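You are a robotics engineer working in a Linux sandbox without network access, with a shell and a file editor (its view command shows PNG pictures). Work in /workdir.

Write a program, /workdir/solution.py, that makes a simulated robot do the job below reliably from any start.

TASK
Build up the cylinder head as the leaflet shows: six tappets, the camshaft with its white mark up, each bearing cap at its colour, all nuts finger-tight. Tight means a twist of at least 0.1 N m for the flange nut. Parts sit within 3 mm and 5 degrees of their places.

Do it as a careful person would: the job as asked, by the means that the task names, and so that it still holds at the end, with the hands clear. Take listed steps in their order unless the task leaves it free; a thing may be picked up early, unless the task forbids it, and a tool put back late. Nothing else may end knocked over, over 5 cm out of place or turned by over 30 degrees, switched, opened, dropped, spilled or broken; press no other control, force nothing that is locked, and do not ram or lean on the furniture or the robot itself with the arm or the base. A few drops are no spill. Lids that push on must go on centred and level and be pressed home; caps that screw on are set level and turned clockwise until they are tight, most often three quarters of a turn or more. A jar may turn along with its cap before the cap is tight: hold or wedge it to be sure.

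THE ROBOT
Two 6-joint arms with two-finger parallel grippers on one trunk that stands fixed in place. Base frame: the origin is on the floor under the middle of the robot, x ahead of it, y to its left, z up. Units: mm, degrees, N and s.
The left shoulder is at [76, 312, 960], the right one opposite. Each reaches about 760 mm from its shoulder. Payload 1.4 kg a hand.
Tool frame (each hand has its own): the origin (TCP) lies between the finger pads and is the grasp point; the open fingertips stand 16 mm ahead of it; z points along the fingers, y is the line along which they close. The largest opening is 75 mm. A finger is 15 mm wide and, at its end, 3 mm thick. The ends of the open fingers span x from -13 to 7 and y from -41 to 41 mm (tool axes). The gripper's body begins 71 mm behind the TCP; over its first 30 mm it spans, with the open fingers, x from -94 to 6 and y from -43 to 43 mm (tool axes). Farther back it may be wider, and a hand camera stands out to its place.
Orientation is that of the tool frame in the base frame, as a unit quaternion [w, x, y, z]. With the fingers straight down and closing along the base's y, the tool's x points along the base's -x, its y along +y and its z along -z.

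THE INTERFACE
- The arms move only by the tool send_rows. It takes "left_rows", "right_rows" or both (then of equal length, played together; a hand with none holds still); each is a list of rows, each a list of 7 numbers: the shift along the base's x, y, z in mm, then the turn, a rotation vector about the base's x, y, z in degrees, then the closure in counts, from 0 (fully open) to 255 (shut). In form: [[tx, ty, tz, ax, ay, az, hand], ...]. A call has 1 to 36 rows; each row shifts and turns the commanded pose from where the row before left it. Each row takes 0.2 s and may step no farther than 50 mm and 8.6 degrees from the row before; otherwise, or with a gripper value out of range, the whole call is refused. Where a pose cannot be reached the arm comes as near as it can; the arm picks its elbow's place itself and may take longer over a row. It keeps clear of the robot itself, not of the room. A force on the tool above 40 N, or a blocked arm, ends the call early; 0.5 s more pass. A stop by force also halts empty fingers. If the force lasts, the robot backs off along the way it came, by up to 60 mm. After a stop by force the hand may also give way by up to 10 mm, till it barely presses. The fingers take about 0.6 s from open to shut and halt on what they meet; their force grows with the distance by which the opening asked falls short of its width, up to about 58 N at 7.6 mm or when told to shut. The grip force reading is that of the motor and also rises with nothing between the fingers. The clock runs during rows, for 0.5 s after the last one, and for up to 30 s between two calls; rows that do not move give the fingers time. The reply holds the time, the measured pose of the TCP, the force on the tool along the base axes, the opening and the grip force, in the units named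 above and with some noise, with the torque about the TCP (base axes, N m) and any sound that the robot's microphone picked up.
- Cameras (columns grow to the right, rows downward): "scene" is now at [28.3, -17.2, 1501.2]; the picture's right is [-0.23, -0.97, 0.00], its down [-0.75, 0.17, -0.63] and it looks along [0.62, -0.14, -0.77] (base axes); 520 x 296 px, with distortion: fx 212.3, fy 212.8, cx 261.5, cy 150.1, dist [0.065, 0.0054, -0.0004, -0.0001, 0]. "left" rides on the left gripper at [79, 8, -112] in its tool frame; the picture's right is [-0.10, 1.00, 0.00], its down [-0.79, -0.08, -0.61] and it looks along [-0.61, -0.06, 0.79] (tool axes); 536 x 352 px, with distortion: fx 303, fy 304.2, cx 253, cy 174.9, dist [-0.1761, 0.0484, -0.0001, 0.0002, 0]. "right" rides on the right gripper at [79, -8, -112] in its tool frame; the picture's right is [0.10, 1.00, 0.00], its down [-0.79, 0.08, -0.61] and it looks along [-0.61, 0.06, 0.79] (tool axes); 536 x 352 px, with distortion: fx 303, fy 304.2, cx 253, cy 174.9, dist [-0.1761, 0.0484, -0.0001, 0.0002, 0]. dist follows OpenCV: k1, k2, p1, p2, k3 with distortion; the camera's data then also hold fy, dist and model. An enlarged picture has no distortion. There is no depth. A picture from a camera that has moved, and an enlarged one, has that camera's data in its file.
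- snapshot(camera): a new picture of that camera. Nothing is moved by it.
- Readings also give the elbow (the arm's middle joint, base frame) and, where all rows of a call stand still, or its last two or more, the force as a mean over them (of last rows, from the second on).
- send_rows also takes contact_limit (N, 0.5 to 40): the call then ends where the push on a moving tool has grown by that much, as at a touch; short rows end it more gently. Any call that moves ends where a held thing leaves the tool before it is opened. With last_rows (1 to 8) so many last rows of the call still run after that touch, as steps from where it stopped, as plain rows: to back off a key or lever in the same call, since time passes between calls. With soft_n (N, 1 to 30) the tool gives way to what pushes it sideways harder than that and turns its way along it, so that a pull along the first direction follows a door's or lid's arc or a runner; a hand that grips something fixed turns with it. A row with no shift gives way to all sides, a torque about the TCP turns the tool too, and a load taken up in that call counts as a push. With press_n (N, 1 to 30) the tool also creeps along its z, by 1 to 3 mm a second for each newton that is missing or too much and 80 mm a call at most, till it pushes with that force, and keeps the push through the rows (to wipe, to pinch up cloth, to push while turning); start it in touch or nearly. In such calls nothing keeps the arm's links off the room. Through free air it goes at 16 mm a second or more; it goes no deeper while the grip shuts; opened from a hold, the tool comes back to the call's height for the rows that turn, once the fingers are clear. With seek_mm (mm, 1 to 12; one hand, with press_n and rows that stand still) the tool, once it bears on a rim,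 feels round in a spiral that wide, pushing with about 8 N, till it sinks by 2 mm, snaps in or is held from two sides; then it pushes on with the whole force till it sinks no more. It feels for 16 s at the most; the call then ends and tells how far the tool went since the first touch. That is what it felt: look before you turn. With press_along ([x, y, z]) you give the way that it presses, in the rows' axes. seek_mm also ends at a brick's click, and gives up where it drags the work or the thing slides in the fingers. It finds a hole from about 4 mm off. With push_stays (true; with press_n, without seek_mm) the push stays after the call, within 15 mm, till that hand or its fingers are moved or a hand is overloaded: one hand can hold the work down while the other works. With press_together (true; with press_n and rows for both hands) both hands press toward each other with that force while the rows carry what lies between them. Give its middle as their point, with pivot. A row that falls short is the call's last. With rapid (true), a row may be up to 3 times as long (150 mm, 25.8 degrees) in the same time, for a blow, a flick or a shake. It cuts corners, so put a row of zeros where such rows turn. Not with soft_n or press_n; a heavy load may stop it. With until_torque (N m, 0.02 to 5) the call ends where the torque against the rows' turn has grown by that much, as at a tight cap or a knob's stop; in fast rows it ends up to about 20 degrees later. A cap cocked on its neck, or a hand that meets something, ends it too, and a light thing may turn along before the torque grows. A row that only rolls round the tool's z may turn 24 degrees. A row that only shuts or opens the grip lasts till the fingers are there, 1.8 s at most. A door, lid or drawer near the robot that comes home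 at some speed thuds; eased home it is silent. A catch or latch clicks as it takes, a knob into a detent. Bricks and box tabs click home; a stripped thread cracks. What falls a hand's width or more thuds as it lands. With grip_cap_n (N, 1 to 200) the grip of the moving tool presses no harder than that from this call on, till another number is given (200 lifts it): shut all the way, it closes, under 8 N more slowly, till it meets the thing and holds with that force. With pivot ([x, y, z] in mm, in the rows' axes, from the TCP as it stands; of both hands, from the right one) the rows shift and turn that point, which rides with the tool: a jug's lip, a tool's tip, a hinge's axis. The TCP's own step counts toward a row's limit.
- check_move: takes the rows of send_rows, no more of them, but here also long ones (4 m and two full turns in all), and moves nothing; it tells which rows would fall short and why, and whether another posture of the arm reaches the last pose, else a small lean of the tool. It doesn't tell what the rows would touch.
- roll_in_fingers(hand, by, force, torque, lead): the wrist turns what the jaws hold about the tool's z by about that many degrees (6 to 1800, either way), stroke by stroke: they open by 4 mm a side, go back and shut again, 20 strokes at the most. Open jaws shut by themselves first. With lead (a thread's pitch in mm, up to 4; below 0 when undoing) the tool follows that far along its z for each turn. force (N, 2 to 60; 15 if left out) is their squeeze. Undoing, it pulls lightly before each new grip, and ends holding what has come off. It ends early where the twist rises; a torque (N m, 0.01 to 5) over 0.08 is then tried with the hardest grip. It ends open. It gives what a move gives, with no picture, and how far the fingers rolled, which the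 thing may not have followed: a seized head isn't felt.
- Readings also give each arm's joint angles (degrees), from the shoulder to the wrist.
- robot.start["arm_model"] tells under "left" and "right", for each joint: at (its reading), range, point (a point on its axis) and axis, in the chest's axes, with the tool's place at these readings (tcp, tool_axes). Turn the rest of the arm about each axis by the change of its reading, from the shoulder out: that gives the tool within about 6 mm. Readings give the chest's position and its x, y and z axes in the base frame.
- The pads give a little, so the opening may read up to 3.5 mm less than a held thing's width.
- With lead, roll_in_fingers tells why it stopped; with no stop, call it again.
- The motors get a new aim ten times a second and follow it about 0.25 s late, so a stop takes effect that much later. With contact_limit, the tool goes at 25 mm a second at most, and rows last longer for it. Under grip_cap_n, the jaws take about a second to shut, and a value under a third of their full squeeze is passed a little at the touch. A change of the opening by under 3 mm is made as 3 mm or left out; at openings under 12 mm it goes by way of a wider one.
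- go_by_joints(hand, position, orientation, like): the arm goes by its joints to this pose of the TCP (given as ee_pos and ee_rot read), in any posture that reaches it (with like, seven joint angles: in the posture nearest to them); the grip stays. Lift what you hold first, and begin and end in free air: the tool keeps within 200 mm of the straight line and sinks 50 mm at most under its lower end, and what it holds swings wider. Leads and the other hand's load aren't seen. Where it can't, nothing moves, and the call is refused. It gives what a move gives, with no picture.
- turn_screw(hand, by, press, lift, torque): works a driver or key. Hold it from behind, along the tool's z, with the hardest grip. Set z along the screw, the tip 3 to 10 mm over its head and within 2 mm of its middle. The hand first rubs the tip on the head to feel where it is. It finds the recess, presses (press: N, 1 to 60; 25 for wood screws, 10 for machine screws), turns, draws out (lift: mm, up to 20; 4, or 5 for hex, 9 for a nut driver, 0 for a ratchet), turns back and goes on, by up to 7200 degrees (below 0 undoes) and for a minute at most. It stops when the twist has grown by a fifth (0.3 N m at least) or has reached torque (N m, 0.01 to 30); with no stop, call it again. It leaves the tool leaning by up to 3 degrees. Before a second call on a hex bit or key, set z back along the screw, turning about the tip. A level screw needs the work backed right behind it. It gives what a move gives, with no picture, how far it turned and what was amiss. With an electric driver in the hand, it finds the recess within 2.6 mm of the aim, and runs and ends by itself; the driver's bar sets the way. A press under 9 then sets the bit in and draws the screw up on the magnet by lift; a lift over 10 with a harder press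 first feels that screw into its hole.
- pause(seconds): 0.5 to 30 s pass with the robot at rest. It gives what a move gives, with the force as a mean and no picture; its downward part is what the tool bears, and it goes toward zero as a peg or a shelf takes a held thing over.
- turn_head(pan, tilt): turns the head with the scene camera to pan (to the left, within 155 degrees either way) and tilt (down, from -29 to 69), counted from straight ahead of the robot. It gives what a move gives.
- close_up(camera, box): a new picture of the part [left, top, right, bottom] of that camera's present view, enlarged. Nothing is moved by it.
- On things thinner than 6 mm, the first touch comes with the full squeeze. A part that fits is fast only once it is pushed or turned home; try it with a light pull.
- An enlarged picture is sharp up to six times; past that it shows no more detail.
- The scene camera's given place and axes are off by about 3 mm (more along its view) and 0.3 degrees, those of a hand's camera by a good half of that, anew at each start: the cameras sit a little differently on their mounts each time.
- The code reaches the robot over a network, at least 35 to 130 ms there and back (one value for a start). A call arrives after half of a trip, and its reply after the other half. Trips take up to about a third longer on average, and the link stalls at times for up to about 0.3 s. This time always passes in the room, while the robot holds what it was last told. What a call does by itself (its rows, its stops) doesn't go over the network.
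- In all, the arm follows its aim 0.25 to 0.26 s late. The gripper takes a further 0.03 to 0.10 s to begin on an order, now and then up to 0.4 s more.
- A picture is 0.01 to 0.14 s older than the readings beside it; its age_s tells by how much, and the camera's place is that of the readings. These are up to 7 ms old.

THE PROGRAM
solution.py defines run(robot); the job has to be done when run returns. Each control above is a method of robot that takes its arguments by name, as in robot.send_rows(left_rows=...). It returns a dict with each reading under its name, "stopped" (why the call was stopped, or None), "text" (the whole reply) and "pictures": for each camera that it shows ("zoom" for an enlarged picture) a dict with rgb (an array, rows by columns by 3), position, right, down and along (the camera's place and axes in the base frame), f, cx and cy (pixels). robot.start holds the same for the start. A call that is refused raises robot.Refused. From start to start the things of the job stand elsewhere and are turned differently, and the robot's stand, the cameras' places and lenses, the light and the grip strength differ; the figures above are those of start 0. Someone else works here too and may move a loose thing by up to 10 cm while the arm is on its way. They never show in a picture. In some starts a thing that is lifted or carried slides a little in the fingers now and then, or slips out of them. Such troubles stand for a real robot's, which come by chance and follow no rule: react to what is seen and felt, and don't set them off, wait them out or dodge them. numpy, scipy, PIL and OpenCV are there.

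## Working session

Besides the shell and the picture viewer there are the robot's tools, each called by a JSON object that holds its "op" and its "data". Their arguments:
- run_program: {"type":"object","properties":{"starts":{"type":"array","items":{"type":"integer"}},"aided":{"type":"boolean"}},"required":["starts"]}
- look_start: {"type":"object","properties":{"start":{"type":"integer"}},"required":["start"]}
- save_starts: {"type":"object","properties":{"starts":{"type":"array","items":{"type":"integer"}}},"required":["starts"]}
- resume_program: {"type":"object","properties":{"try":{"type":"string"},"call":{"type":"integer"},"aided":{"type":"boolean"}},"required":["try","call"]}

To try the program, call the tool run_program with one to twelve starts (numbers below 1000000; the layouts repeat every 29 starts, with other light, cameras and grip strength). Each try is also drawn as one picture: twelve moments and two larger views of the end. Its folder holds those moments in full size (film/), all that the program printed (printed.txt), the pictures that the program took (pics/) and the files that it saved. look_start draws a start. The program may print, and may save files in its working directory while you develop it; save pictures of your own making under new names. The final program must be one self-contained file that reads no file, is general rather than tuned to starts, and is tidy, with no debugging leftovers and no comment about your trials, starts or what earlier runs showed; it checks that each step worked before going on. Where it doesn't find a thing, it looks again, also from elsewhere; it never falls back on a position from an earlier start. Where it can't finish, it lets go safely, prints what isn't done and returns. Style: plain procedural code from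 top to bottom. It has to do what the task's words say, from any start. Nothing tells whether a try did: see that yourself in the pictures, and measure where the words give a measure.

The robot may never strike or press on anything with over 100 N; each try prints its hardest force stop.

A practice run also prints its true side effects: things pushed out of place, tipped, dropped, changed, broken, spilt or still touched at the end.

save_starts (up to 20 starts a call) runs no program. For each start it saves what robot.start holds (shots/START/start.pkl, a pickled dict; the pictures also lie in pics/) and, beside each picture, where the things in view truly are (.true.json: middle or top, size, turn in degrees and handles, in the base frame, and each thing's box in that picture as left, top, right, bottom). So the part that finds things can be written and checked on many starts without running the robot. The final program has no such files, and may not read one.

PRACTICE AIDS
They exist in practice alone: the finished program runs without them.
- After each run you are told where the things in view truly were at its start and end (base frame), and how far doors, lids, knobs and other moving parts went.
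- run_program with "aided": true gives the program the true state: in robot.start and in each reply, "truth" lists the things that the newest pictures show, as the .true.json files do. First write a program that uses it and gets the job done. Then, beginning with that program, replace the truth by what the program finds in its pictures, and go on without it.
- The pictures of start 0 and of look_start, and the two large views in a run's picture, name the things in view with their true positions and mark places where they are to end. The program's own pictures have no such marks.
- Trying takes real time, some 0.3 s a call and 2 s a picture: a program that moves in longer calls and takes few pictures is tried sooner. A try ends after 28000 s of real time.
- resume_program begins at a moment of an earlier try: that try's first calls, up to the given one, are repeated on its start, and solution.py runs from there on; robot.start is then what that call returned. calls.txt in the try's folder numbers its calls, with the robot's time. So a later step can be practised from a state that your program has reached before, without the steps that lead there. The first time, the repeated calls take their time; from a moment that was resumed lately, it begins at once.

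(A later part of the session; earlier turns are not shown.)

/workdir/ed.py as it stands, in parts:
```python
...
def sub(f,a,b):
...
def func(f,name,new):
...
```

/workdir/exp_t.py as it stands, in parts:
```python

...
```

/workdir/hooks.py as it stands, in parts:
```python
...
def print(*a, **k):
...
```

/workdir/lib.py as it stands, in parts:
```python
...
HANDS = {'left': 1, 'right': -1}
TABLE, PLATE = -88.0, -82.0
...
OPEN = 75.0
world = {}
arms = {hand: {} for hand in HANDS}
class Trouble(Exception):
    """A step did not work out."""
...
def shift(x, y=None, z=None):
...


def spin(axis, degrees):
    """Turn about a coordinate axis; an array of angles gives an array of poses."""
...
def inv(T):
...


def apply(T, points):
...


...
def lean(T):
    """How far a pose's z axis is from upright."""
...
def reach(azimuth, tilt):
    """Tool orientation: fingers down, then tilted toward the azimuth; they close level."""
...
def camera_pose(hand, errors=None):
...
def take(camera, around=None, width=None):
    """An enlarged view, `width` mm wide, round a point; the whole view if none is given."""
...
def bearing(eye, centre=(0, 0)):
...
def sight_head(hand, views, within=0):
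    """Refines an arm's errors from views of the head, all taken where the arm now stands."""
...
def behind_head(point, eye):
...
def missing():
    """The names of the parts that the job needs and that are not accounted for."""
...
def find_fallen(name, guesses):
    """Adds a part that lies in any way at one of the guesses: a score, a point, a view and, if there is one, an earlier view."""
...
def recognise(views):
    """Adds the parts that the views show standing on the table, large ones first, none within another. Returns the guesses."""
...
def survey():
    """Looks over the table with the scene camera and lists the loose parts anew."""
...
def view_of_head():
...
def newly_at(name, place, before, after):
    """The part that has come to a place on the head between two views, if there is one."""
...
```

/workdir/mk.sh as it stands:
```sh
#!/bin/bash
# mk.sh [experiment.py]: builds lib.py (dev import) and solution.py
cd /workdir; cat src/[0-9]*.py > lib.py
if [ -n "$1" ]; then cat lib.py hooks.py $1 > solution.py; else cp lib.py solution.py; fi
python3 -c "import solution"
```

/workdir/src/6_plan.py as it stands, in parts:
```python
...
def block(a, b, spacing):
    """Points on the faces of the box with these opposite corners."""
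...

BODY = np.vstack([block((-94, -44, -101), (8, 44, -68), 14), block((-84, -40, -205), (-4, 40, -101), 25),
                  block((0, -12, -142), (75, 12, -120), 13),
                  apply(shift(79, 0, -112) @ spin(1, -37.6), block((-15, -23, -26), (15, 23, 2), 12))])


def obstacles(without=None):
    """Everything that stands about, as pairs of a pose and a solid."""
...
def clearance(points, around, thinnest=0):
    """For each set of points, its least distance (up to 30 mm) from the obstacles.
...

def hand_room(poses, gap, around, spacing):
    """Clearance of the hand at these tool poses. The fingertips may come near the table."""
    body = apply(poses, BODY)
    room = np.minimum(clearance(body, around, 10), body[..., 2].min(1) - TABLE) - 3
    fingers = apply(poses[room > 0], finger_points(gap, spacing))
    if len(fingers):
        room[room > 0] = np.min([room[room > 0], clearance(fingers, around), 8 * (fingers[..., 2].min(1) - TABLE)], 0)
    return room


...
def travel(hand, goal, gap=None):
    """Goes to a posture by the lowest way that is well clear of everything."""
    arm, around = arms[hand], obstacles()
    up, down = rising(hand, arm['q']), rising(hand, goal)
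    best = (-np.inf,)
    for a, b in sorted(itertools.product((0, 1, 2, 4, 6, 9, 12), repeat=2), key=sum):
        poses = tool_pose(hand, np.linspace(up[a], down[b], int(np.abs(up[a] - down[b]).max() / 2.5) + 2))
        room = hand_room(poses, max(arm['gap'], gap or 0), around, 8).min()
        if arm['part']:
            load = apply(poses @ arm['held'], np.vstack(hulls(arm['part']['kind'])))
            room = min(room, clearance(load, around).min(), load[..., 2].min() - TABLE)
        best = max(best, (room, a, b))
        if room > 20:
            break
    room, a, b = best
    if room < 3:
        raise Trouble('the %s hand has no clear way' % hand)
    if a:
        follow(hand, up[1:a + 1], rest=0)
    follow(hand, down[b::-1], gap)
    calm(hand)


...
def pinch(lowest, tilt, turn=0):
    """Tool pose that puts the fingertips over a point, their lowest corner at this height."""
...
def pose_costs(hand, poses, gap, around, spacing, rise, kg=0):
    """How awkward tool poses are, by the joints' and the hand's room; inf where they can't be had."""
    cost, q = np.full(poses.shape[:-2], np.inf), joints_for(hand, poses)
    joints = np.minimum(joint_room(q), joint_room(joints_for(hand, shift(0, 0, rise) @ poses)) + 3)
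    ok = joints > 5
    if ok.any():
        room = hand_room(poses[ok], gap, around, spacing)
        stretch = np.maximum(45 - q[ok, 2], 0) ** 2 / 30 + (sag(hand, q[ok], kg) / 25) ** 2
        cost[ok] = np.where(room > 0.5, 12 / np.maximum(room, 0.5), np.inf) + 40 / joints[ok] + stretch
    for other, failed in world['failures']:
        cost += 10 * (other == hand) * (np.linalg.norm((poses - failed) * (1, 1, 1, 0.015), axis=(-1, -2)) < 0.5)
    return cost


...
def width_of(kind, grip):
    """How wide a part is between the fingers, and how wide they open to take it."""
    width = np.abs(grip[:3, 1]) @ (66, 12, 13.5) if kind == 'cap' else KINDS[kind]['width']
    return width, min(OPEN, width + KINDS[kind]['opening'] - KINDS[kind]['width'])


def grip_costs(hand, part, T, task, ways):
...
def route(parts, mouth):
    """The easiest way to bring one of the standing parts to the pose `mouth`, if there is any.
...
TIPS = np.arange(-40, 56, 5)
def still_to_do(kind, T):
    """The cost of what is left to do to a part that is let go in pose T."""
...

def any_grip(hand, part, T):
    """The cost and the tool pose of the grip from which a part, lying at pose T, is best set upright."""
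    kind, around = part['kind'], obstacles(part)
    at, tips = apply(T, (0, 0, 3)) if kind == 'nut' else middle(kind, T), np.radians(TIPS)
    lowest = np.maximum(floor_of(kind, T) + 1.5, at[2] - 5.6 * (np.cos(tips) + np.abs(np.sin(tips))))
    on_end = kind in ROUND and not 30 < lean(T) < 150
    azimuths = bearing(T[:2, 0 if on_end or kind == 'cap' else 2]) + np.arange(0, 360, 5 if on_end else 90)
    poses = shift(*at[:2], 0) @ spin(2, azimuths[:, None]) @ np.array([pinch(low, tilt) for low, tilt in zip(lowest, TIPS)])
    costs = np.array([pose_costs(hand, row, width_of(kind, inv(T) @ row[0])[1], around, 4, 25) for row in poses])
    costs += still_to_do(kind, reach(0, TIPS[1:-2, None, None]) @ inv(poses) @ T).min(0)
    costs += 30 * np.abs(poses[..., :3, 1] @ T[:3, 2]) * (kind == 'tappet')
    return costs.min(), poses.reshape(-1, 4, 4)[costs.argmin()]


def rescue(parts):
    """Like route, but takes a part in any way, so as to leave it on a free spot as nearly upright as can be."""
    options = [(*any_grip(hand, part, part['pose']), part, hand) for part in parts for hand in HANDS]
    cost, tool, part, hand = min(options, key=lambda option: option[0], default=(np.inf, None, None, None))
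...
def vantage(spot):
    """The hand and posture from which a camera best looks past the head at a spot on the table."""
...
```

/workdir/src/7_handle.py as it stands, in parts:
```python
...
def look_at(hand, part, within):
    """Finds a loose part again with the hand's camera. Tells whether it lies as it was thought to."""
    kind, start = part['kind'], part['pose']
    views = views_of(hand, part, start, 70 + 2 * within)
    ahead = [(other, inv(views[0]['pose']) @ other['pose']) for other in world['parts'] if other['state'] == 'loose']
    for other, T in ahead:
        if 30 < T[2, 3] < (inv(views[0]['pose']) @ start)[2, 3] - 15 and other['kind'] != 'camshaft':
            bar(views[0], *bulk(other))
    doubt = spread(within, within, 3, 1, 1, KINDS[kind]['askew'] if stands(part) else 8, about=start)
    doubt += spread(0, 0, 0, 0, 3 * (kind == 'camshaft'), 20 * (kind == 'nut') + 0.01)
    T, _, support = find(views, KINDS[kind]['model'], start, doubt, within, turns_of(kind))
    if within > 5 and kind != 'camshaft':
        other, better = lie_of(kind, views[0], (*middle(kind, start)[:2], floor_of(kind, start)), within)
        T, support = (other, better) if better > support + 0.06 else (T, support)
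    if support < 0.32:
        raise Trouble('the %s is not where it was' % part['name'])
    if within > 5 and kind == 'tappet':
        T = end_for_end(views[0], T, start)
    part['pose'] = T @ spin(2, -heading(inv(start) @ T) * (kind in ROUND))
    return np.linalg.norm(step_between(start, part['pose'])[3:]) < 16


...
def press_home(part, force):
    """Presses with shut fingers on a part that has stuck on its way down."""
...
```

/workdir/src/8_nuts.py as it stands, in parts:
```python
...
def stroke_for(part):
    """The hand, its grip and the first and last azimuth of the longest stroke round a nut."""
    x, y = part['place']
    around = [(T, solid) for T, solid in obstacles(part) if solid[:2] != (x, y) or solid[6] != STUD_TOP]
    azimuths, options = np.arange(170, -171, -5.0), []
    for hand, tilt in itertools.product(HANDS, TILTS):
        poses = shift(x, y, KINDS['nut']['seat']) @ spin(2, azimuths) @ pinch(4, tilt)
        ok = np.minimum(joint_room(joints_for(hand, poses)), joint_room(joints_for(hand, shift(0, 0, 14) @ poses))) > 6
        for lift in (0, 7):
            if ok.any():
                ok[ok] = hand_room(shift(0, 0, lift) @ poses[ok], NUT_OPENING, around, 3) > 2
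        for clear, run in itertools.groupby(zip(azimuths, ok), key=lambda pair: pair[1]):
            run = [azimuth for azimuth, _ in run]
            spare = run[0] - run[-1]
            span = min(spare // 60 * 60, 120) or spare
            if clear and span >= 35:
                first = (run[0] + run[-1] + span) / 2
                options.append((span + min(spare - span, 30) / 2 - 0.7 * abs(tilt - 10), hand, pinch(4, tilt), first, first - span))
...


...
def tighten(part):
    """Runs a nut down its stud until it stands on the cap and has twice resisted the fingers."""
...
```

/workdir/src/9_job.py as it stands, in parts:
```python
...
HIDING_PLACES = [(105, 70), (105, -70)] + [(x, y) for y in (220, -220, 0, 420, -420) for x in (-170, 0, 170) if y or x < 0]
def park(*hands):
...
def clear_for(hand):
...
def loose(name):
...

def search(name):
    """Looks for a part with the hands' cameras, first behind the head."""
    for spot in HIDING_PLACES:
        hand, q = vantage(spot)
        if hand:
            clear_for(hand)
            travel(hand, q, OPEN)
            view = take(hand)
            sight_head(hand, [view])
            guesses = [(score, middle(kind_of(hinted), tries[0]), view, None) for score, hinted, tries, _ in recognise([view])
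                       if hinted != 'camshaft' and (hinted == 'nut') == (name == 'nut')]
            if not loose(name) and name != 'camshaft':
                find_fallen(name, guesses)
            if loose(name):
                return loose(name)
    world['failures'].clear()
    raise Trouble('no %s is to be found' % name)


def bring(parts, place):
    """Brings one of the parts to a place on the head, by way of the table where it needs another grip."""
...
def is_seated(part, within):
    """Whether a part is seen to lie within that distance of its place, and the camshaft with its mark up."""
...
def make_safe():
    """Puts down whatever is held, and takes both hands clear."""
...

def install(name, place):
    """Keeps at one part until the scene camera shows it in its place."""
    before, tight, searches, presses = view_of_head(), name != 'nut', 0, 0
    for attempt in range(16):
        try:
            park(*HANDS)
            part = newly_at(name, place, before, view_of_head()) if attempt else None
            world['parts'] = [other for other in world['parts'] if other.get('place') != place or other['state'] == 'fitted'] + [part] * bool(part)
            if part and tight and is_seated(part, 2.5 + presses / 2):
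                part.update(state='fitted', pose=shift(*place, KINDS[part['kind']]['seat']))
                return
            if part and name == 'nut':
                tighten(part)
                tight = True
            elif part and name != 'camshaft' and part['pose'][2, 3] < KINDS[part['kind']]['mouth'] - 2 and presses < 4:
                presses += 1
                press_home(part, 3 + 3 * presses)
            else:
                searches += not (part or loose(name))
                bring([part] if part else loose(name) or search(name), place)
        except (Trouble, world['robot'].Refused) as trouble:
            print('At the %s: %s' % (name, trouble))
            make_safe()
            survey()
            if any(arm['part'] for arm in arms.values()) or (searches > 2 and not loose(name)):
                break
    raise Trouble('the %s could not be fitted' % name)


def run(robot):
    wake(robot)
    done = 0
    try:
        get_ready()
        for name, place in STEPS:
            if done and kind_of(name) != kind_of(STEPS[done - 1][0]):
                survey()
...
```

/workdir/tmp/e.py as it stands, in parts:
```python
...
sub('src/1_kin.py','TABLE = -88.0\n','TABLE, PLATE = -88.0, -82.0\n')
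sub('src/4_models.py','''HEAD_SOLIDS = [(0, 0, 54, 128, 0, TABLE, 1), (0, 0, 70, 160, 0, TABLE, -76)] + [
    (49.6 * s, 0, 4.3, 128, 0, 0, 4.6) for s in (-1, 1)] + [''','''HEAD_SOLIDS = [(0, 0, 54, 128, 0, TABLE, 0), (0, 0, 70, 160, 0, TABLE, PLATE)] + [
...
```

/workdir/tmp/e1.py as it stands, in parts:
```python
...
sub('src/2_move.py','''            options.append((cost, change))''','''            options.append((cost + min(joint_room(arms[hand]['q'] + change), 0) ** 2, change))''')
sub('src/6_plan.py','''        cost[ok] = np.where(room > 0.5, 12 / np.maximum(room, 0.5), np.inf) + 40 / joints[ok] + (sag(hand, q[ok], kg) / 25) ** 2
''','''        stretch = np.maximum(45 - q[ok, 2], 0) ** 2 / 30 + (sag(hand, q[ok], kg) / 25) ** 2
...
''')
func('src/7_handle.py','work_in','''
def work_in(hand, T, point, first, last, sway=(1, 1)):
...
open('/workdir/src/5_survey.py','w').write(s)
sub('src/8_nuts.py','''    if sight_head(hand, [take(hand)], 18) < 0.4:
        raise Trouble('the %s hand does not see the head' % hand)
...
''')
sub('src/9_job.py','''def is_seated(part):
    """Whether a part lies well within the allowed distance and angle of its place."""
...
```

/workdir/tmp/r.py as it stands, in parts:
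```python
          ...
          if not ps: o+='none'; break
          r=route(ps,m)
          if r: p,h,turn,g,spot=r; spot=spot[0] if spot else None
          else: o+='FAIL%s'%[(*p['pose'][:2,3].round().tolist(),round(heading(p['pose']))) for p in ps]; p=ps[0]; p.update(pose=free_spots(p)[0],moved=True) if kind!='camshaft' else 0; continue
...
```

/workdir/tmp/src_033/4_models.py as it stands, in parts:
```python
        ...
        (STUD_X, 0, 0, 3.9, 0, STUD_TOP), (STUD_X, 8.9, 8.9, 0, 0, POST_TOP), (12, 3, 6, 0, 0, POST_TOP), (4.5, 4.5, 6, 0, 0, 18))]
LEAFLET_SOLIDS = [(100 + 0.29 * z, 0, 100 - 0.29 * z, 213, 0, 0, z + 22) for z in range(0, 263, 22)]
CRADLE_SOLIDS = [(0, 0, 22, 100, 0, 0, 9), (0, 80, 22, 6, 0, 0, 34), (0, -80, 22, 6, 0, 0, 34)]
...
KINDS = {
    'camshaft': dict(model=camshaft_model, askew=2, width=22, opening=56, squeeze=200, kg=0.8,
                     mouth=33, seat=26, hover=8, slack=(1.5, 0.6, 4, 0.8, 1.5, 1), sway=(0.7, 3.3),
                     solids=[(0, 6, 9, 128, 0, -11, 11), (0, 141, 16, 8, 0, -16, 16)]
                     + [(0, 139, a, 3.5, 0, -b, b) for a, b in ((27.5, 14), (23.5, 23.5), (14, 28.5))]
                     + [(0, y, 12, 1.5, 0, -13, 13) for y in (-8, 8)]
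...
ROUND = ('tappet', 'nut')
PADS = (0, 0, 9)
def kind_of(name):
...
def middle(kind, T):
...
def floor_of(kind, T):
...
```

```bash
cd /workdir && cat > tmp/e2.py <<'E'
from ed import *
import re
sub('src/6_plan.py','''BODY = np.vstack([block((-94, -44, -101), (8, 44, -68), 14), block((-84, -40, -205), (-4, 40, -101), 25),
                  block((0, -12, -142), (75, 12, -120), 13),
                  apply(shift(79, 0, -112) @ spin(1, -37.6), block((-15, -23, -26), (15, 23, 2), 12))])
''','''BODY = np.vstack([block((-94, -43, -101), (6, 43, -71), 14), block((-84, -40, -205), (-4, 40, -101), 25)])
CAMERA = np.vstack([block((0, -5, -140), (75, 5, -120), 7.6),
                    apply(shift(79, 0, -112) @ spin(1, -37.6), block((-12.5, -12.5, -25), (12.5, 12.5, 0), 6.3))])
''')
sub('src/6_plan.py','''def hand_room(poses, gap, around, spacing):
    """Clearance of the hand at these tool poses. The fingertips may come near the table."""
    body = apply(poses, BODY)
    room = np.minimum(clearance(body, around, 10), body[..., 2].min(1) - TABLE) - 3
''','''def hand_room(hand, poses, gap, around, spacing):
    """Clearance of the hand at these tool poses. The fingertips may come near the table."""
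    bodies = ((apply(poses, BODY), 10), (apply(poses @ spin(2, 5.8 * HANDS[hand]), CAMERA), 0))
    room = np.min([np.minimum(clearance(body, around, thinnest), body[..., 2].min(1) - TABLE) for body, thinnest in bodies], 0) - 3
''')
sub('src/6_plan.py','hand_room(poses, max(','hand_room(hand, poses, max(')
sub('src/6_plan.py','hand_room(poses[ok], gap','hand_room(hand, poses[ok], gap')
sub('src/8_nuts.py','hand_room(shift','hand_room(hand, shift')
sub('src/4_models.py','213, 0, 0, z + 22) for z in range(0, 263, 22)]','213, 0, 0, z + 11) for z in range(0, 263, 11)]')
sub('src/6_plan.py','''    width = np.abs(grip[:3, 1]) @ (66, 12, 13.5) if kind == 'cap' else KINDS[kind]['width']
    return width, min(OPEN, width + KINDS[kind]['opening'] - KINDS[kind]['width'])
''','''    width = np.abs(grip[:3, 1]) @ (66, 12, 13.5) if kind == 'cap' else KINDS[kind]['width']
    by_the_rim = kind == 'tappet' and abs(apply(grip, PADS)[2] - 12) > 13.5
    return width, min(OPEN, width + (11 if by_the_rim else KINDS[kind]['opening'] - KINDS[kind]['width']))
''')
func('src/6_plan.py','any_grip','''
def any_grip(hand, part, T):
    """The cost and the tool pose of the grip from which a part, lying at pose T, is best set upright."""
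    kind, around, floor = part['kind'], obstacles(part), floor_of(part['kind'], T)
    at, tips = apply(T, (0, 0, 3)) if kind == 'nut' else middle(kind, T), np.radians(TIPS)
    on_end = kind in ROUND and not 30 < lean(T) < 150
    azimuths = bearing(T[:2, 0 if on_end or kind == 'cap' else 2]) + np.arange(0, 360, 5 if on_end else 90)
    for least in (1.5, 20) if on_end and kind == 'tappet' else (1.5,):
        lowest = np.maximum(floor + least, at[2] - 5.6 * (np.cos(tips) + np.abs(np.sin(tips))))
        poses = shift(*at[:2], 0) @ spin(2, azimuths[:, None]) @ np.array([pinch(low, tilt) for low, tilt in zip(lowest, TIPS)])
        costs = np.array([pose_costs(hand, row, width_of(kind, inv(T) @ row[0])[1], around, 4, 25) for row in poses])
        costs += still_to_do(kind, reach(0, TIPS[1:-2, None, None]) @ inv(poses) @ T).min(0) + least
        costs += 30 * np.abs(poses[..., :3, 1] @ T[:3, 2]) * (kind == 'tappet')
        if np.isfinite(costs.min()):
            break
    return costs.min(), poses.reshape(-1, 4, 4)[costs.argmin()]
''')
sub('src/7_handle.py','''    """Finds a loose part again with the hand's camera. Tells whether it lies as it was thought to."""
    kind, start = part['kind'], part['pose']
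''','''    """Finds a loose part again with the hand's camera, or the head if that hides it. Tells whether it lies as it was thought to."""
    kind, start = part['kind'], part['pose']
    if start[2, 3] < -40 and behind_head(middle(kind, start) - (0, 0, 5), camera_pose(hand)[:3, 3]):
        sight_head(hand, [take(hand)], within)
        return True
''')
func('src/9_job.py','search','''
def search(name):
    """Looks for a missing part with the hands' cameras: behind the head, and everywhere if there is no other like it."""
    known = loose(name)
    for spot in HIDING_PLACES[:2 if known else None]:
        hand, q = vantage(spot)
        if hand:
            clear_for(hand)
            travel(hand, q, OPEN)
            view = take(hand)
            sight_head(hand, [view])
            guesses = [(score, middle(kind_of(hinted), tries[0]), view, None) for score, hinted, tries, _ in recognise([view])
                       if hinted != 'camshaft' and (hinted == 'nut') == (name == 'nut')]
            if not loose(name) and name != 'camshaft':
                find_fallen(name, guesses)
            if len(loose(name)) > len(known):
                return loose(name)[len(known):]
    return known
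''')
func('src/9_job.py','install','''
def install(name, place):
    """Keeps at one part until the scene camera shows it in its place."""
    before, tight, fruitless, presses = view_of_head(), name != 'nut', 0, 0
    for attempt in range(16):
        try:
            park(*HANDS)
            part = newly_at(name, place, before, view_of_head()) if attempt else None
            if attempt and not part:
                survey()
            world['parts'] = [other for other in world['parts'] if other.get('place') != place or other['state'] == 'fitted'] + [part] * bool(part)
            if not part:
                parts = search(name) if name in missing() and (attempt % 4 < 2 or not loose(name)) else loose(name)
                if not parts:
                    fruitless += 1
                    world['failures'].clear()
                    raise Trouble('no %s is to be found' % name)
                bring(parts, place)
            elif tight and is_seated(part, 2.5 + presses / 2):
                part.update(state='fitted', pose=shift(*place, KINDS[part['kind']]['seat']))
                return
            elif name == 'nut':
                tighten(part)
                tight = True
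            elif name != 'camshaft' and part['pose'][2, 3] < KINDS[part['kind']]['mouth'] - 2 and presses < 4:
                presses += 1
                press_home(part, 3 + 3 * presses)
            else:
                bring([part], place)
        except (Trouble, world['robot'].Refused) as trouble:
            print('At the %s: %s' % (name, trouble))
            make_safe()
            if any(arm['part'] for arm in arms.values()) or fruitless > 2:
                break
    raise Trouble('the %s could not be fitted' % name)
''')
sub('tmp/r.py',"          r=route(ps,m)\n","          hid=[p for p in ps if p['pose'][0,3]>95 and abs(p['pose'][1,3])<100 or (kind=='tappet' and p.get('moved'))]; ps=hid or ps\n          r=route(ps,m)\n          if not r: r=rescue(ps); o+='R'+(str(round(any_grip(r[1],r[0],r[0]['pose'])[0])) if r else '')\n")
E
./py tmp/e2.py; ./mk.sh; (K=tappet,cap ./py tmp/r.py 21 22 8 > tmp/o1.txt & K=tappet ./py tmp/r.py 13 20 0 > tmp/o2.txt; wait); cat tmp/o1.txt tmp/o2.txt
```

```text
21 (525, 100)  tap: R29l25l0@90 l0@-90 l0@90 l10@-90(10 q43) l-10@70(11 q38) l50r45@90 cam: cap: r30l20@0 r10l20@0 r55l30@0 nut: 28s
22 (525, 0)  tap: l-10@90 l10@-90(16 q35) l38@-90 r38@90 l38@-50s4(10 q61) l30r-10@-90 cam: cap: r45l20@0 r30@0 R5r50r20@0 nut: 20s
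8 (475, -50)  tap: l50@-90 l10@-90(11 q35) l38@-90 r38@90 l30r0@90 l38r0@-90 cam: cap: r30@0 r20@0 r20@0 nut: 31s
13 (475, -50)  tap: l45@-90 l10@-90(11 q35) l38@-90 r38@90 l20r0@90 r45@90 cam: cap: nut: 21s
20 (425, -100)  tap: r0@90 l10@-90(9 q42) r0@90 r38@90 l30r0@90 l30r0@-90 cam: cap: nut: 31s
0 (625, -50)  tap: l55@-69(10 q46) l45@-50s4(15 q53) l55@-69s4(15 q39) r50@70(14 q47) l30r38@50s4(16 q56) l50r50@70(12 q39) cam: cap: nut: 9s
```

```bash
cd /workdir && ./mk.sh exp_0.py
```

```text
(no output)
```

{"op": "run_program", "data": {"starts": [137,138,116,121,132,131,122,129]}}

```text
start 137: the program ran to its end; ended at 2935 s after 1292 calls; force stops 0; side effects: none; picture: runs/035_start137/film.png
truly, at the start (base frame, mm): bucket tappet middle [389.0, 284.0, 752.0], turned -20.0 degrees; bucket tappet middle [458.0, 321.0, 752.0], turned 52.0 degrees; bucket tappet middle [521.0, 374.0, 752.0], turned -72.0 degrees; bucket tappet middle [603.0, 323.0, 752.0], turned -55.0 degrees; camshaft middle [349.0, -201.0, 775.0], turned -87.0 degrees; red-marked bearing cap middle [731.0, -112.0, 749.0], turned 65.0 degrees; yellow-marked bearing cap middle [482.0, -188.0, 749.0], turned 12.0 degrees; blue-marked bearing cap middle [555.0, -148.0, 749.0], turned 172.0 degrees; flange nut middle [331.0, 153.0, 745.0], turned -53.0 degrees; flange nut middle [294.0, 332.0, 745.0], turned 13.0 degrees; flange nut middle [400.0, 419.0, 745.0], turned 73.0 degrees; flange nut middle [373.0, 226.0, 745.0], turned 145.0 degrees; flange nut middle [595.0, 389.0, 745.0], turned -49.0 degrees; flange nut middle [501.0, 470.0, 745.0], turned 88.0 degrees; camshaft cradle middle [350.0, -214.0, 757.0], turned -87.0 degrees
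truly, at the end (base frame, mm): bucket tappet middle [525.0, 160.0, 828.0], turned -159.0 degrees; bucket tappet middle [525.0, 80.0, 828.0], turned -38.0 degrees; bucket tappet middle [525.0, 120.0, 828.0], turned -68.0 degrees; bucket tappet middle [525.0, 200.0, 828.0], turned 29.0 degrees; bucket tappet middle [525.0, 40.0, 828.0], turned -135.0 degrees; bucket tappet middle [525.0, 0.0, 828.0], turned -118.0 degrees; camshaft middle [525.0, 113.0, 855.0], turned -90.0 degrees; red-marked bearing cap middle [525.0, 180.0, 864.0], turned 91.0 degrees; yellow-marked bearing cap middle [525.0, 100.0, 864.0], turned 90.0 degrees; blue-marked bearing cap middle [525.0, 20.0, 864.0], turned 91.0 degrees; flange nut middle [501.0, 180.0, 879.0], turned -109.0 degrees; flange nut middle [501.0, 20.0, 879.0], turned 55.0 degrees; flange nut middle [501.0, 100.0, 879.0], turned 84.0 degrees; flange nut middle [549.0, 180.0, 879.0], turned 78.0 degrees; flange nut middle [549.0, 20.0, 879.0], turned -82.0 degrees; flange nut middle [549.0, 100.0, 879.0], turned 71.0 degrees
At the tappet: the tappet is not where it was
At the red cap: the fingers have missed the red cap
The head is built up and all nuts are tight.

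start 138: the program ran to its end; ended at 916 s after 655 calls; force stops 0; side effects: none; picture: runs/035_start138/film.png
truly, at the start (base frame, mm): bucket tappet middle [451.0, 192.0, 752.0], turned 42.0 degrees; bucket tappet middle [436.0, 248.0, 752.0], turned -58.0 degrees; bucket tappet middle [466.0, 326.0, 752.0], turned -142.0 degrees; bucket tappet middle [545.0, 206.0, 752.0], turned 158.0 degrees; bucket tappet middle [549.0, 270.0, 752.0], turned -77.0 degrees; bucket tappet middle [593.0, 354.0, 752.0], turned -56.0 degrees; camshaft middle [360.0, -175.0, 775.0], turned -99.0 degrees; red-marked bearing cap middle [610.0, -351.0, 749.0], turned -35.0 degrees; yellow-marked bearing cap middle [503.0, -317.0, 749.0], turned -4.0 degrees; blue-marked bearing cap middle [726.0, -232.0, 749.0], turned 20.0 degrees; flange nut middle [324.0, 144.0, 745.0], turned -29.0 degrees; flange nut middle [320.0, 255.0, 745.0], turned 154.0 degrees; flange nut middle [339.0, 327.0, 745.0], turned -6.0 degrees; flange nut middle [298.0, 36.0, 745.0], turned -62.0 degrees; flange nut middle [496.0, 244.0, 745.0], turned 45.0 degrees; flange nut middle [338.0, 215.0, 745.0], turned -7.0 degrees
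truly, at the end (base frame, mm): bucket tappet middle [525.0, -20.0, 828.0], turned 81.0 degrees; bucket tappet middle [525.0, 100.0, 828.0], turned -45.0 degrees; bucket tappet middle [525.0, 60.0, 828.0], turned 113.0 degrees; bucket tappet middle [525.0, -100.0, 828.0], turned -52.0 degrees; bucket tappet middle [525.0, 20.0, 828.0], turned -155.0 degrees; camshaft middle [525.0, 13.0, 855.0], turned -90.0 degrees; red-marked bearing cap middle [525.0, 80.0, 864.0], turned 91.0 degrees; yellow-marked bearing cap middle [525.0, 0.0, 864.0], turned -91.0 degrees; blue-marked bearing cap middle [726.0, -232.0, 749.0], turned 20.0 degrees; flange nut middle [324.0, 144.0, 745.0], turned -29.0 degrees; flange nut middle [320.0, 255.0, 745.0], turned 154.0 degrees; flange nut middle [339.0, 327.0, 745.0], turned -6.0 degrees; flange nut middle [298.0, 36.0, 745.0], turned -62.0 degrees; flange nut middle [496.0, 244.0, 745.0], turned 45.0 degrees; flange nut middle [338.0, 215.0, 745.0], turned -7.0 degrees
At the tappet: the tappet is not where it was
At the tappet: the right arm cannot reach that far
At the yellow cap: the right arm cannot reach that far
At the blue cap: no hand can bring the blue cap to its place
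At the blue cap: no hand can bring the blue cap to its place
At the blue cap: no hand can bring the blue cap to its place
At the blue cap: no hand can bring the blue cap to its place
At the blue cap: no hand can bring the blue cap to its place
At the blue cap: no hand can bring the blue cap to its place
At the blue cap: no hand can bring the blue cap to its place
At the blue cap: no hand can bring the blue cap to its place
At the blue cap: no hand can bring the blue cap to its place
At the blue cap: no hand can bring the blue cap to its place
At the blue cap: no hand can bring the blue cap to its place
At the blue cap: no hand can bring the blue cap to its place
At the blue cap: no hand can bring the blue cap to its place
At the blue cap: no hand can bring the blue cap to its place
At the blue cap: no hand can bring the blue cap to its place
At the blue cap: no hand can bring the blue cap to its place
Giving up: the blue cap could not be fitted
Not done: the blue cap at (0, -80) on the head
Not done: the nut at (24, 0) on the head
Not done: the nut at (-24, 0) on the head
Not done: the nut at (24, 80) on the head
Not done: the nut at (-24, 80) on the head
Not done: the nut at (24, -80) on the head
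Not done: the nut at (-24, -80) on the head

start 116: the program crashed; ended at 1806 s after 952 calls; force stops 0; side effects: cam nut is still touched; picture: runs/035_start116/film.png
truly, at the start (base frame, mm): bucket tappet middle [530.0, 177.0, 752.0], turned 26.0 degrees; bucket tappet middle [591.0, 195.0, 752.0], turned -96.0 degrees; bucket tappet middle [507.0, 381.0, 752.0], turned -110.0 degrees; bucket tappet middle [704.0, 173.0, 752.0], turned 15.0 degrees; bucket tappet middle [646.0, 196.0, 752.0], turned 131.0 degrees; bucket tappet middle [603.0, 290.0, 752.0], turned -96.0 degrees; camshaft middle [429.0, -342.0, 775.0], turned -94.0 degrees; red-marked bearing cap middle [542.0, -425.0, 749.0], turned 129.0 degrees; blue-marked bearing cap middle [561.0, -317.0, 749.0], turned 53.0 degrees; flange nut middle [492.0, 103.0, 745.0], turned -146.0 degrees; flange nut middle [402.0, 340.0, 745.0], turned 18.0 degrees; flange nut middle [461.0, 249.0, 745.0], turned 62.0 degrees; flange nut middle [398.0, 93.0, 745.0], turned 1.0 degrees; flange nut middle [435.0, 205.0, 745.0], turned 135.0 degrees; flange nut middle [486.0, 298.0, 745.0], turned 30.0 degrees; camshaft cradle middle [428.0, -356.0, 757.0], turned -94.0 degrees
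truly, at the end (base frame, mm): bucket tappet middle [625.0, 10.0, 828.0], turned -44.0 degrees; bucket tappet middle [625.0, -110.0, 828.0], turned -105.0 degrees; bucket tappet middle [625.0, -30.0, 828.0], turned 149.0 degrees; bucket tappet middle [625.0, -70.0, 828.0], turned 53.0 degrees; bucket tappet middle [625.0, -150.0, 828.0], turned 111.0 degrees; bucket tappet middle [625.0, 50.0, 828.0], turned -148.0 degrees; camshaft middle [625.0, -37.0, 855.0], turned -90.0 degrees; red-marked bearing cap middle [625.0, 30.0, 864.0], turned 90.0 degrees; yellow-marked bearing cap middle [625.0, -51.0, 864.0], turned -90.0 degrees; blue-marked bearing cap middle [625.0, -130.0, 864.0], turned 90.0 degrees; flange nut middle [601.0, -50.0, 879.0], turned 162.0 degrees; flange nut middle [402.0, 340.0, 745.0], turned 18.0 degrees; flange nut middle [649.0, -50.0, 879.0], turned -6.0 degrees; flange nut middle [435.0, 205.0, 745.0], turned 135.0 degrees; flange nut middle [641.0, 34.0, 894.0], turned 62.0 degrees; leaflet middle [859.0, -12.0, 873.0], turned -87.0 degrees
)["run"](Robot())
  File "solution.py", line 1892, in run
    install(name, place)
    ~~~~~~~^^^^^^^^^^^^^
  File "solution.py", line 1991, in install
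    _install(name, place)
    ~~~~~~~~^^^^^^^^^^^^^
  File "solution.py", line 1864, in install
    bring(parts, place)
    ~~~~~^^^^^^^^^^^^^^
  File "solution.py", line 1819, in bring
    insert(hand, mouth)
    ~~~~~~^^^^^^^^^^^^^
  File "solution.py", line 1625, in insert
    work_in(hand, tool_for(hand, goal, -depth), arm['held'][:3, 3], *forces, kind['sway'])
    ~~~~~~~^^^^^^^^^^^^^^^^^^^^^^^^^^^^^^^^^^^^^^^^^^^^^^^^^^^^^^^^^^^^^^^^^^^^^^^^^^^^^^^
  File "solution.py", line 1930, in g
    world['tag'] = name; t0 = time.process_time(); r = f(*a, **k); say(name, *show(r, *a), *['cpu %.0f' % (time.process_time() - t0)] * (time.process_time() - t0 > 3)); return r
                                                       ~^^^^^^^^^
  File "solution.py", line 1584, in work_in
    send(hand, [(centre + lead_for(hand, q, push, point), arm['asked']) for push in pushes + [(0, 0, -last[1])] * 2])
    ~~~~^^^^^^^^^^^^^^^^^^^^^^^^^^^^^^^^^^^^^^^^^^^^^^^^^^^^^^^^^^^^^^^^^^^^^^^^^^^^^^^^^^^^^^^^^^^^^^^^^^^^^^^^^^^^^
  File "solution.py", line 1978, in send
    try: _send(h, commands, **k)
         ~~~~~^^^^^^^^^^^^^^^^^^
  File "solution.py", line 253, in send
    rows = rows_for(hand, arm['aim'], commands)
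  File "solution.py", line 241, in rows_for
    steps = np.array([step_between(a, b) for a, b in zip(probe, probe[1:])])
                      ~~~~~~~~~~~~^^^^^^
  File "solution.py", line 61, in step_between
    return np.r_[B[:3, 3] - A[:3, 3], six(B @ inv(A))[3:]]
                                      ~~~^^^^^^^^^^^^
  File "solution.py", line 56, in six
    return np.r_[T[:3, 3], Rotation.from_matrix(T[:3, :3]).as_rotvec(degrees=True)]
                           ~~~~~~~~~~~~~~~~~~~~^^^^^^^^^^^
  File "scipy/spatial/transform/_rotation.pyx", line 1159, in scipy.spatial.transform._rotation.Rotation.from_matrix
    u, s, vh = gufunc(a, signature=signature)
               ~~~~~~^^^^^^^^^^^^^^^^^^^^^^^^
    raise LinAlgError("SVD did not converge")
numpy.linalg.LinAlgError: SVD did not converge

start 121: the program ran to its end; ended at 4124 s after 1915 calls; force stops 0; side effects: none; picture: runs/035_start121/film.png
truly, at the start (base frame, mm): bucket tappet middle [531.0, 200.0, 752.0], turned 66.0 degrees; bucket tappet middle [451.0, 322.0, 752.0], turned -66.0 degrees; bucket tappet middle [505.0, 354.0, 752.0], turned 127.0 degrees; bucket tappet middle [648.0, 241.0, 752.0], turned 37.0 degrees; bucket tappet middle [519.0, 286.0, 752.0], turned 81.0 degrees; bucket tappet middle [679.0, 405.0, 752.0], turned 134.0 degrees; camshaft middle [411.0, -155.0, 775.0], turned -83.0 degrees; red-marked bearing cap middle [550.0, -265.0, 749.0], turned -11.0 degrees; blue-marked bearing cap middle [630.0, -241.0, 749.0], turned -38.0 degrees; flange nut middle [426.0, 223.0, 745.0], turned 95.0 degrees; flange nut middle [352.0, 210.0, 745.0], turned -154.0 degrees; flange nut middle [392.0, 290.0, 745.0], turned -14.0 degrees; flange nut middle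 [442.0, 127.0, 745.0], turned -24.0 degrees; flange nut middle [420.0, 371.0, 745.0], turned 2.0 degrees; camshaft cradle middle [413.0, -169.0, 757.0], turned -83.0 degrees
truly, at the end (base frame, mm): bucket tappet middle [575.0, -60.0, 828.0], turned 56.0 degrees; bucket tappet middle [575.0, -20.0, 828.0], turned -89.0 degrees; bucket tappet middle [575.0, 100.0, 828.0], turned 121.0 degrees; bucket tappet middle [575.0, -100.0, 828.0], turned -119.0 degrees; bucket tappet middle [575.0, 60.0, 828.0], turned -1.0 degrees; bucket tappet middle [575.0, 20.0, 828.0], turned 52.0 degrees; camshaft middle [575.0, 13.0, 855.0], turned -90.0 degrees; red-marked bearing cap middle [575.0, 79.0, 864.0], turned -90.0 degrees; yellow-marked bearing cap middle [575.0, 0.0, 864.0], turned -90.0 degrees; blue-marked bearing cap middle [575.0, -80.0, 864.0], turned -90.0 degrees; flange nut middle [551.0, 80.0, 879.0], turned 38.0 degrees; flange nut middle [551.0, 0.0, 879.0], turned 167.0 degrees; flange nut middle [551.0, -80.0, 879.0], turned -140.0 degrees; flange nut middle [599.0, 0.0, 879.0], turned -61.0 degrees; flange nut middle [599.0, 80.0, 879.0], turned -45.0 degrees; flange nut middle [599.0, -80.0, 879.0], turned -71.0 degrees
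At the tappet: the left arm did not get there: stopped in row 5 (left hand): the arm was blocked; the commanded pose is now the measured one
At the tappet: the tappet is not where it was
At the tappet: no hand can bring the tappet to its place
At the tappet: no hand can bring the tappet to its place
At the tappet: no hand can bring the tappet to its place
At the nut: the nut sits askew in the fingers
The head is built up and all nuts are tight.

start 132: the program ran to its end; ended at 2689 s after 1169 calls; force stops 0; side effects: none; picture: runs/035_start132/film.png
truly, at the start (base frame, mm): bucket tappet middle [486.0, 161.0, 752.0], turned -11.0 degrees; bucket tappet middle [442.0, 275.0, 752.0], turned 33.0 degrees; bucket tappet middle [594.0, 180.0, 752.0], turned 5.0 degrees; bucket tappet middle [592.0, 340.0, 752.0], turned -74.0 degrees; bucket tappet middle [541.0, 243.0, 752.0], turned -61.0 degrees; camshaft middle [256.0, -215.0, 775.0], turned -94.0 degrees; red-marked bearing cap middle [523.0, -318.0, 749.0], turned 22.0 degrees; yellow-marked bearing cap middle [478.0, -427.0, 749.0], turned 131.0 degrees; blue-marked bearing cap middle [364.0, -250.0, 749.0], turned -161.0 degrees; flange nut middle [253.0, -20.0, 745.0], turned -165.0 degrees; flange nut middle [274.0, 179.0, 745.0], turned 117.0 degrees; flange nut middle [261.0, 226.0, 745.0], turned 71.0 degrees; flange nut middle [329.0, 9.0, 745.0], turned -63.0 degrees; flange nut middle [260.0, 126.0, 745.0], turned -28.0 degrees; flange nut middle [382.0, 191.0, 745.0], turned 46.0 degrees; camshaft cradle middle [254.0, -228.0, 757.0], turned -94.0 degrees
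truly, at the end (base frame, mm): bucket tappet middle [475.0, -150.0, 828.0], turned 95.0 degrees; bucket tappet middle [475.0, -70.0, 828.0], turned 51.0 degrees; bucket tappet middle [475.0, 10.0, 828.0], turned -58.0 degrees; bucket tappet middle [475.0, -110.0, 828.0], turned -56.0 degrees; bucket tappet middle [475.0, 50.0, 828.0], turned -166.0 degrees; bucket tappet middle [475.0, -30.0, 828.0], turned -121.0 degrees; camshaft middle [475.0, -36.0, 855.0], turned -90.0 degrees; red-marked bearing cap middle [475.0, 30.0, 864.0], turned 90.0 degrees; yellow-marked bearing cap middle [475.0, -50.0, 864.0], turned 90.0 degrees; blue-marked bearing cap middle [475.0, -130.0, 864.0], turned -90.0 degrees; flange nut middle [499.0, 30.0, 879.0], turned -96.0 degrees; flange nut middle [499.0, -130.0, 879.0], turned 40.0 degrees; flange nut middle [451.0, -130.0, 879.0], turned 4.0 degrees; flange nut middle [499.0, -50.0, 879.0], turned -120.0 degrees; flange nut middle [451.0, -50.0, 879.0], turned -68.0 degrees; flange nut middle [451.0, 30.0, 879.0], turned -39.0 degrees
At the tappet: the tappet is not where it was
The head is built up and all nuts are tight.

start 131: the program ran to its end; ended at 3119 s after 1570 calls; force stops 0; side effects: none; picture: runs/035_start131/film.png
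truly, at the start (base frame, mm): bucket tappet middle [391.0, 153.0, 752.0], turned 29.0 degrees; bucket tappet middle [540.0, 218.0, 752.0], turned 93.0 degrees; bucket tappet middle [358.0, 374.0, 752.0], turned -136.0 degrees; bucket tappet middle [594.0, 204.0, 752.0], turned 43.0 degrees; bucket tappet middle [688.0, 273.0, 752.0], turned -14.0 degrees; bucket tappet middle [506.0, 296.0, 752.0], turned 178.0 degrees; camshaft middle [393.0, -293.0, 775.0], turned -99.0 degrees; red-marked bearing cap middle [758.0, -303.0, 749.0], turned -131.0 degrees; yellow-marked bearing cap middle [608.0, -359.0, 749.0], turned -103.0 degrees; blue-marked bearing cap middle [505.0, -302.0, 749.0], turned -128.0 degrees; flange nut middle [386.0, 257.0, 745.0], turned -154.0 degrees; flange nut middle [359.0, 316.0, 745.0], turned 91.0 degrees; flange nut middle [457.0, 385.0, 745.0], turned -73.0 degrees; flange nut middle [393.0, 66.0, 745.0], turned 143.0 degrees; flange nut middle [452.0, 184.0, 745.0], turned -173.0 degrees; flange nut middle [546.0, 337.0, 745.0], turned 92.0 degrees
truly, at the end (base frame, mm): bucket tappet middle [575.0, 10.0, 828.0], turned 29.0 degrees; bucket tappet middle [575.0, 50.0, 828.0], turned 44.0 degrees; bucket tappet middle [575.0, -150.0, 828.0], turned -115.0 degrees; bucket tappet middle [575.0, -30.0, 828.0], turned -17.0 degrees; bucket tappet middle [575.0, -110.0, 828.0], turned -68.0 degrees; bucket tappet middle [575.0, -70.0, 828.0], turned -150.0 degrees; camshaft middle [575.0, -37.0, 855.0], turned -90.0 degrees; red-marked bearing cap middle [575.0, 30.0, 864.0], turned -90.0 degrees; yellow-marked bearing cap middle [575.0, -51.0, 864.0], turned -90.0 degrees; blue-marked bearing cap middle [575.0, -130.0, 864.0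], turned -90.0 degrees; flange nut middle [566.0, -142.0, 874.0], turned 139.0 degrees; flange nut middle [599.0, -130.0, 879.0], turned 105.0 degrees; flange nut middle [551.0, 30.0, 879.0], turned 171.0 degrees; flange nut middle [599.0, -50.0, 879.0], turned 110.0 degrees; flange nut middle [551.0, -50.0, 879.0], turned 171.0 degrees; flange nut middle [599.0, 30.0, 879.0], turned 76.0 degrees
At the tappet: the tappet is not where it was
At the nut: no hand can bring the nut to its place
At the nut: no hand can bring the nut to its place
At the nut: no hand can bring the nut to its place
At the nut: no hand can bring the nut to its place
At the nut: no hand can bring the nut to its place
At the nut: no hand can bring the nut to its place
At the nut: no hand can bring the nut to its place
At the nut: no hand can bring the nut to its place
At the nut: no hand can bring the nut to its place
At the nut: no hand can bring the nut to its place
At the nut: no hand can bring the nut to its place
At the nut: no hand can bring the nut to its place
At the nut: no hand can bring the nut to its place
At the nut: no hand can bring the nut to its place
At the nut: no hand can bring the nut to its place
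At the nut: no hand can bring the nut to its place
Giving up: the nut could not be fitted
Not done: the nut at (-24, -80) on the head

start 122: the program ran to its end; ended at 737 s after 548 calls; force stops 0; side effects: none; picture: runs/035_start122/film.png
truly, at the start (base frame, mm): bucket tappet middle [451.0, 193.0, 752.0], turned 149.0 degrees; bucket tappet middle [562.0, 229.0, 752.0], turned -88.0 degrees; bucket tappet middle [552.0, 309.0, 752.0], turned 32.0 degrees; bucket tappet middle [678.0, 215.0, 752.0], turned -63.0 degrees; bucket tappet middle [508.0, 209.0, 752.0], turned -64.0 degrees; bucket tappet middle [588.0, 379.0, 752.0], turned -109.0 degrees; camshaft middle [359.0, -151.0, 775.0], turned -95.0 degrees; red-marked bearing cap middle [515.0, -256.0, 749.0], turned 107.0 degrees; yellow-marked bearing cap middle [746.0, -396.0, 749.0], turned 127.0 degrees; blue-marked bearing cap middle [618.0, -226.0, 749.0], turned 126.0 degrees; flange nut middle [350.0, 167.0, 745.0], turned -79.0 degrees; flange nut middle [382.0, 204.0, 745.0], turned -88.0 degrees; flange nut middle [342.0, 218.0, 745.0], turned -37.0 degrees; flange nut middle [406.0, 65.0, 745.0], turned -103.0 degrees; flange nut middle [457.0, 242.0, 745.0], turned -28.0 degrees; flange nut middle [526.0, 354.0, 745.0], turned -153.0 degrees
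truly, at the end (base frame, mm): bucket tappet middle [575.0, -20.0, 828.0], turned 160.0 degrees; bucket tappet middle [575.0, 20.0, 828.0], turned 174.0 degrees; bucket tappet middle [575.0, 60.0, 828.0], turned 22.0 degrees; bucket tappet middle [575.0, -100.0, 828.0], turned -62.0 degrees; bucket tappet middle [575.0, -60.0, 828.0], turned -65.0 degrees; bucket tappet middle [575.0, 100.0, 828.0], turned 165.0 degrees; camshaft middle [575.0, 13.0, 855.0], turned -90.0 degrees; red-marked bearing cap middle [575.0, 80.0, 864.0], turned 89.0 degrees; yellow-marked bearing cap middle [746.0, -396.0, 749.0], turned 127.0 degrees; blue-marked bearing cap middle [618.0, -226.0, 749.0], turned 126.0 degrees; flange nut middle [350.0, 167.0, 745.0], turned -79.0 degrees; flange nut middle [382.0, 204.0, 745.0], turned -88.0 degrees; flange nut middle [342.0, 218.0, 745.0], turned -37.0 degrees; flange nut middle [406.0, 65.0, 745.0], turned -103.0 degrees; flange nut middle [457.0, 242.0, 745.0], turned -28.0 degrees; flange nut middle [526.0, 354.0, 745.0], turned -153.0 degrees
At the yellow cap: no hand can bring the yellow cap to its place
At the yellow cap: no hand can bring the yellow cap to its place
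At the yellow cap: no hand can bring the yellow cap to its place
At the yellow cap: no hand can bring the yellow cap to its place
At the yellow cap: no hand can bring the yellow cap to its place
At the yellow cap: no hand can bring the yellow cap to its place
At the yellow cap: no hand can bring the yellow cap to its place
At the yellow cap: no hand can bring the yellow cap to its place
At the yellow cap: no hand can bring the yellow cap to its place
At the yellow cap: no hand can bring the yellow cap to its place
At the yellow cap: no hand can bring the yellow cap to its place
At the yellow cap: no hand can bring the yellow cap to its place
At the yellow cap: no hand can bring the yellow cap to its place
At the yellow cap: no hand can bring the yellow cap to its place
At the yellow cap: no hand can bring the yellow cap to its place
At the yellow cap: no hand can bring the yellow cap to its place
Giving up: the yellow cap could not be fitted
Not done: the yellow cap at (0, 0) on the head
Not done: the blue cap at (0, -80) on the head
Not done: the nut at (24, 0) on the head
Not done: the nut at (-24, 0) on the head
Not done: the nut at (24, 80) on the head
Not done: the nut at (-24, 80) on the head
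Not done: the nut at (24, -80) on the head
Not done: the nut at (-24, -80) on the head

start 129: the program ran to its end; ended at 3026 s after 1392 calls; force stops 0; side effects: none; picture: runs/035_start129/film.png
truly, at the start (base frame, mm): bucket tappet middle [447.0, 144.0, 752.0], turned 144.0 degrees; bucket tappet middle [471.0, 242.0, 752.0], turned 84.0 degrees; bucket tappet middle [397.0, 339.0, 752.0], turned -128.0 degrees; bucket tappet middle [601.0, 17.0, 752.0], turned -43.0 degrees; bucket tappet middle [609.0, 199.0, 752.0], turned -130.0 degrees; bucket tappet middle [402.0, 223.0, 752.0], turned -19.0 degrees; camshaft middle [282.0, -229.0, 775.0], turned -90.0 degrees; red-marked bearing cap middle [416.0, -483.0, 749.0], turned 97.0 degrees; yellow-marked bearing cap middle [593.0, -432.0, 749.0], turned -113.0 degrees; blue-marked bearing cap middle [429.0, -274.0, 749.0], turned -116.0 degrees; flange nut middle [355.0, -25.0, 745.0], turned -45.0 degrees; flange nut middle [286.0, 211.0, 745.0], turned -112.0 degrees; flange nut middle [402.0, 270.0, 745.0], turned 23.0 degrees; flange nut middle [340.0, -73.0, 745.0], turned -142.0 degrees; flange nut middle [251.0, -12.0, 745.0], turned -12.0 degrees; flange nut middle [348.0, 221.0, 745.0], turned -168.0 degrees
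truly, at the end (base frame, mm): bucket tappet middle [475.0, -110.0, 828.0], turned 147.0 degrees; bucket tappet middle [475.0, -30.0, 828.0], turned -50.0 degrees; bucket tappet middle [475.0, 10.0, 828.0], turned 154.0 degrees; bucket tappet middle [475.0, -150.0, 828.0], turned -32.0 degrees; bucket tappet middle [475.0, 50.0, 828.0], turned -180.0 degrees; bucket tappet middle [475.0, -70.0, 828.0], turned 22.0 degrees; camshaft middle [475.0, -37.0, 855.0], turned -90.0 degrees; red-marked bearing cap middle [475.0, 30.0, 864.0], turned 90.0 degrees; yellow-marked bearing cap middle [475.0, -50.0, 864.0], turned -89.0 degrees; blue-marked bearing cap middle [475.0, -130.0, 864.0], turned -91.0 degrees; flange nut middle [451.0, -50.0, 879.0], turned -30.0 degrees; flange nut middle [499.0, -130.0, 879.0], turned -155.0 degrees; flange nut middle [451.0, 30.0, 879.0], turned 52.0 degrees; flange nut middle [499.0, -50.0, 879.0], turned 170.0 degrees; flange nut middle [499.0, 30.0, 879.0], turned 59.0 degrees; flange nut middle [451.0, -130.0, 879.0], turned 122.0 degrees
At the camshaft: the camshaft does not go in
At the camshaft: the fingers have missed the camshaft
At the camshaft: the left arm cannot reach that far
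The head is built up and all nuts are tight.
```

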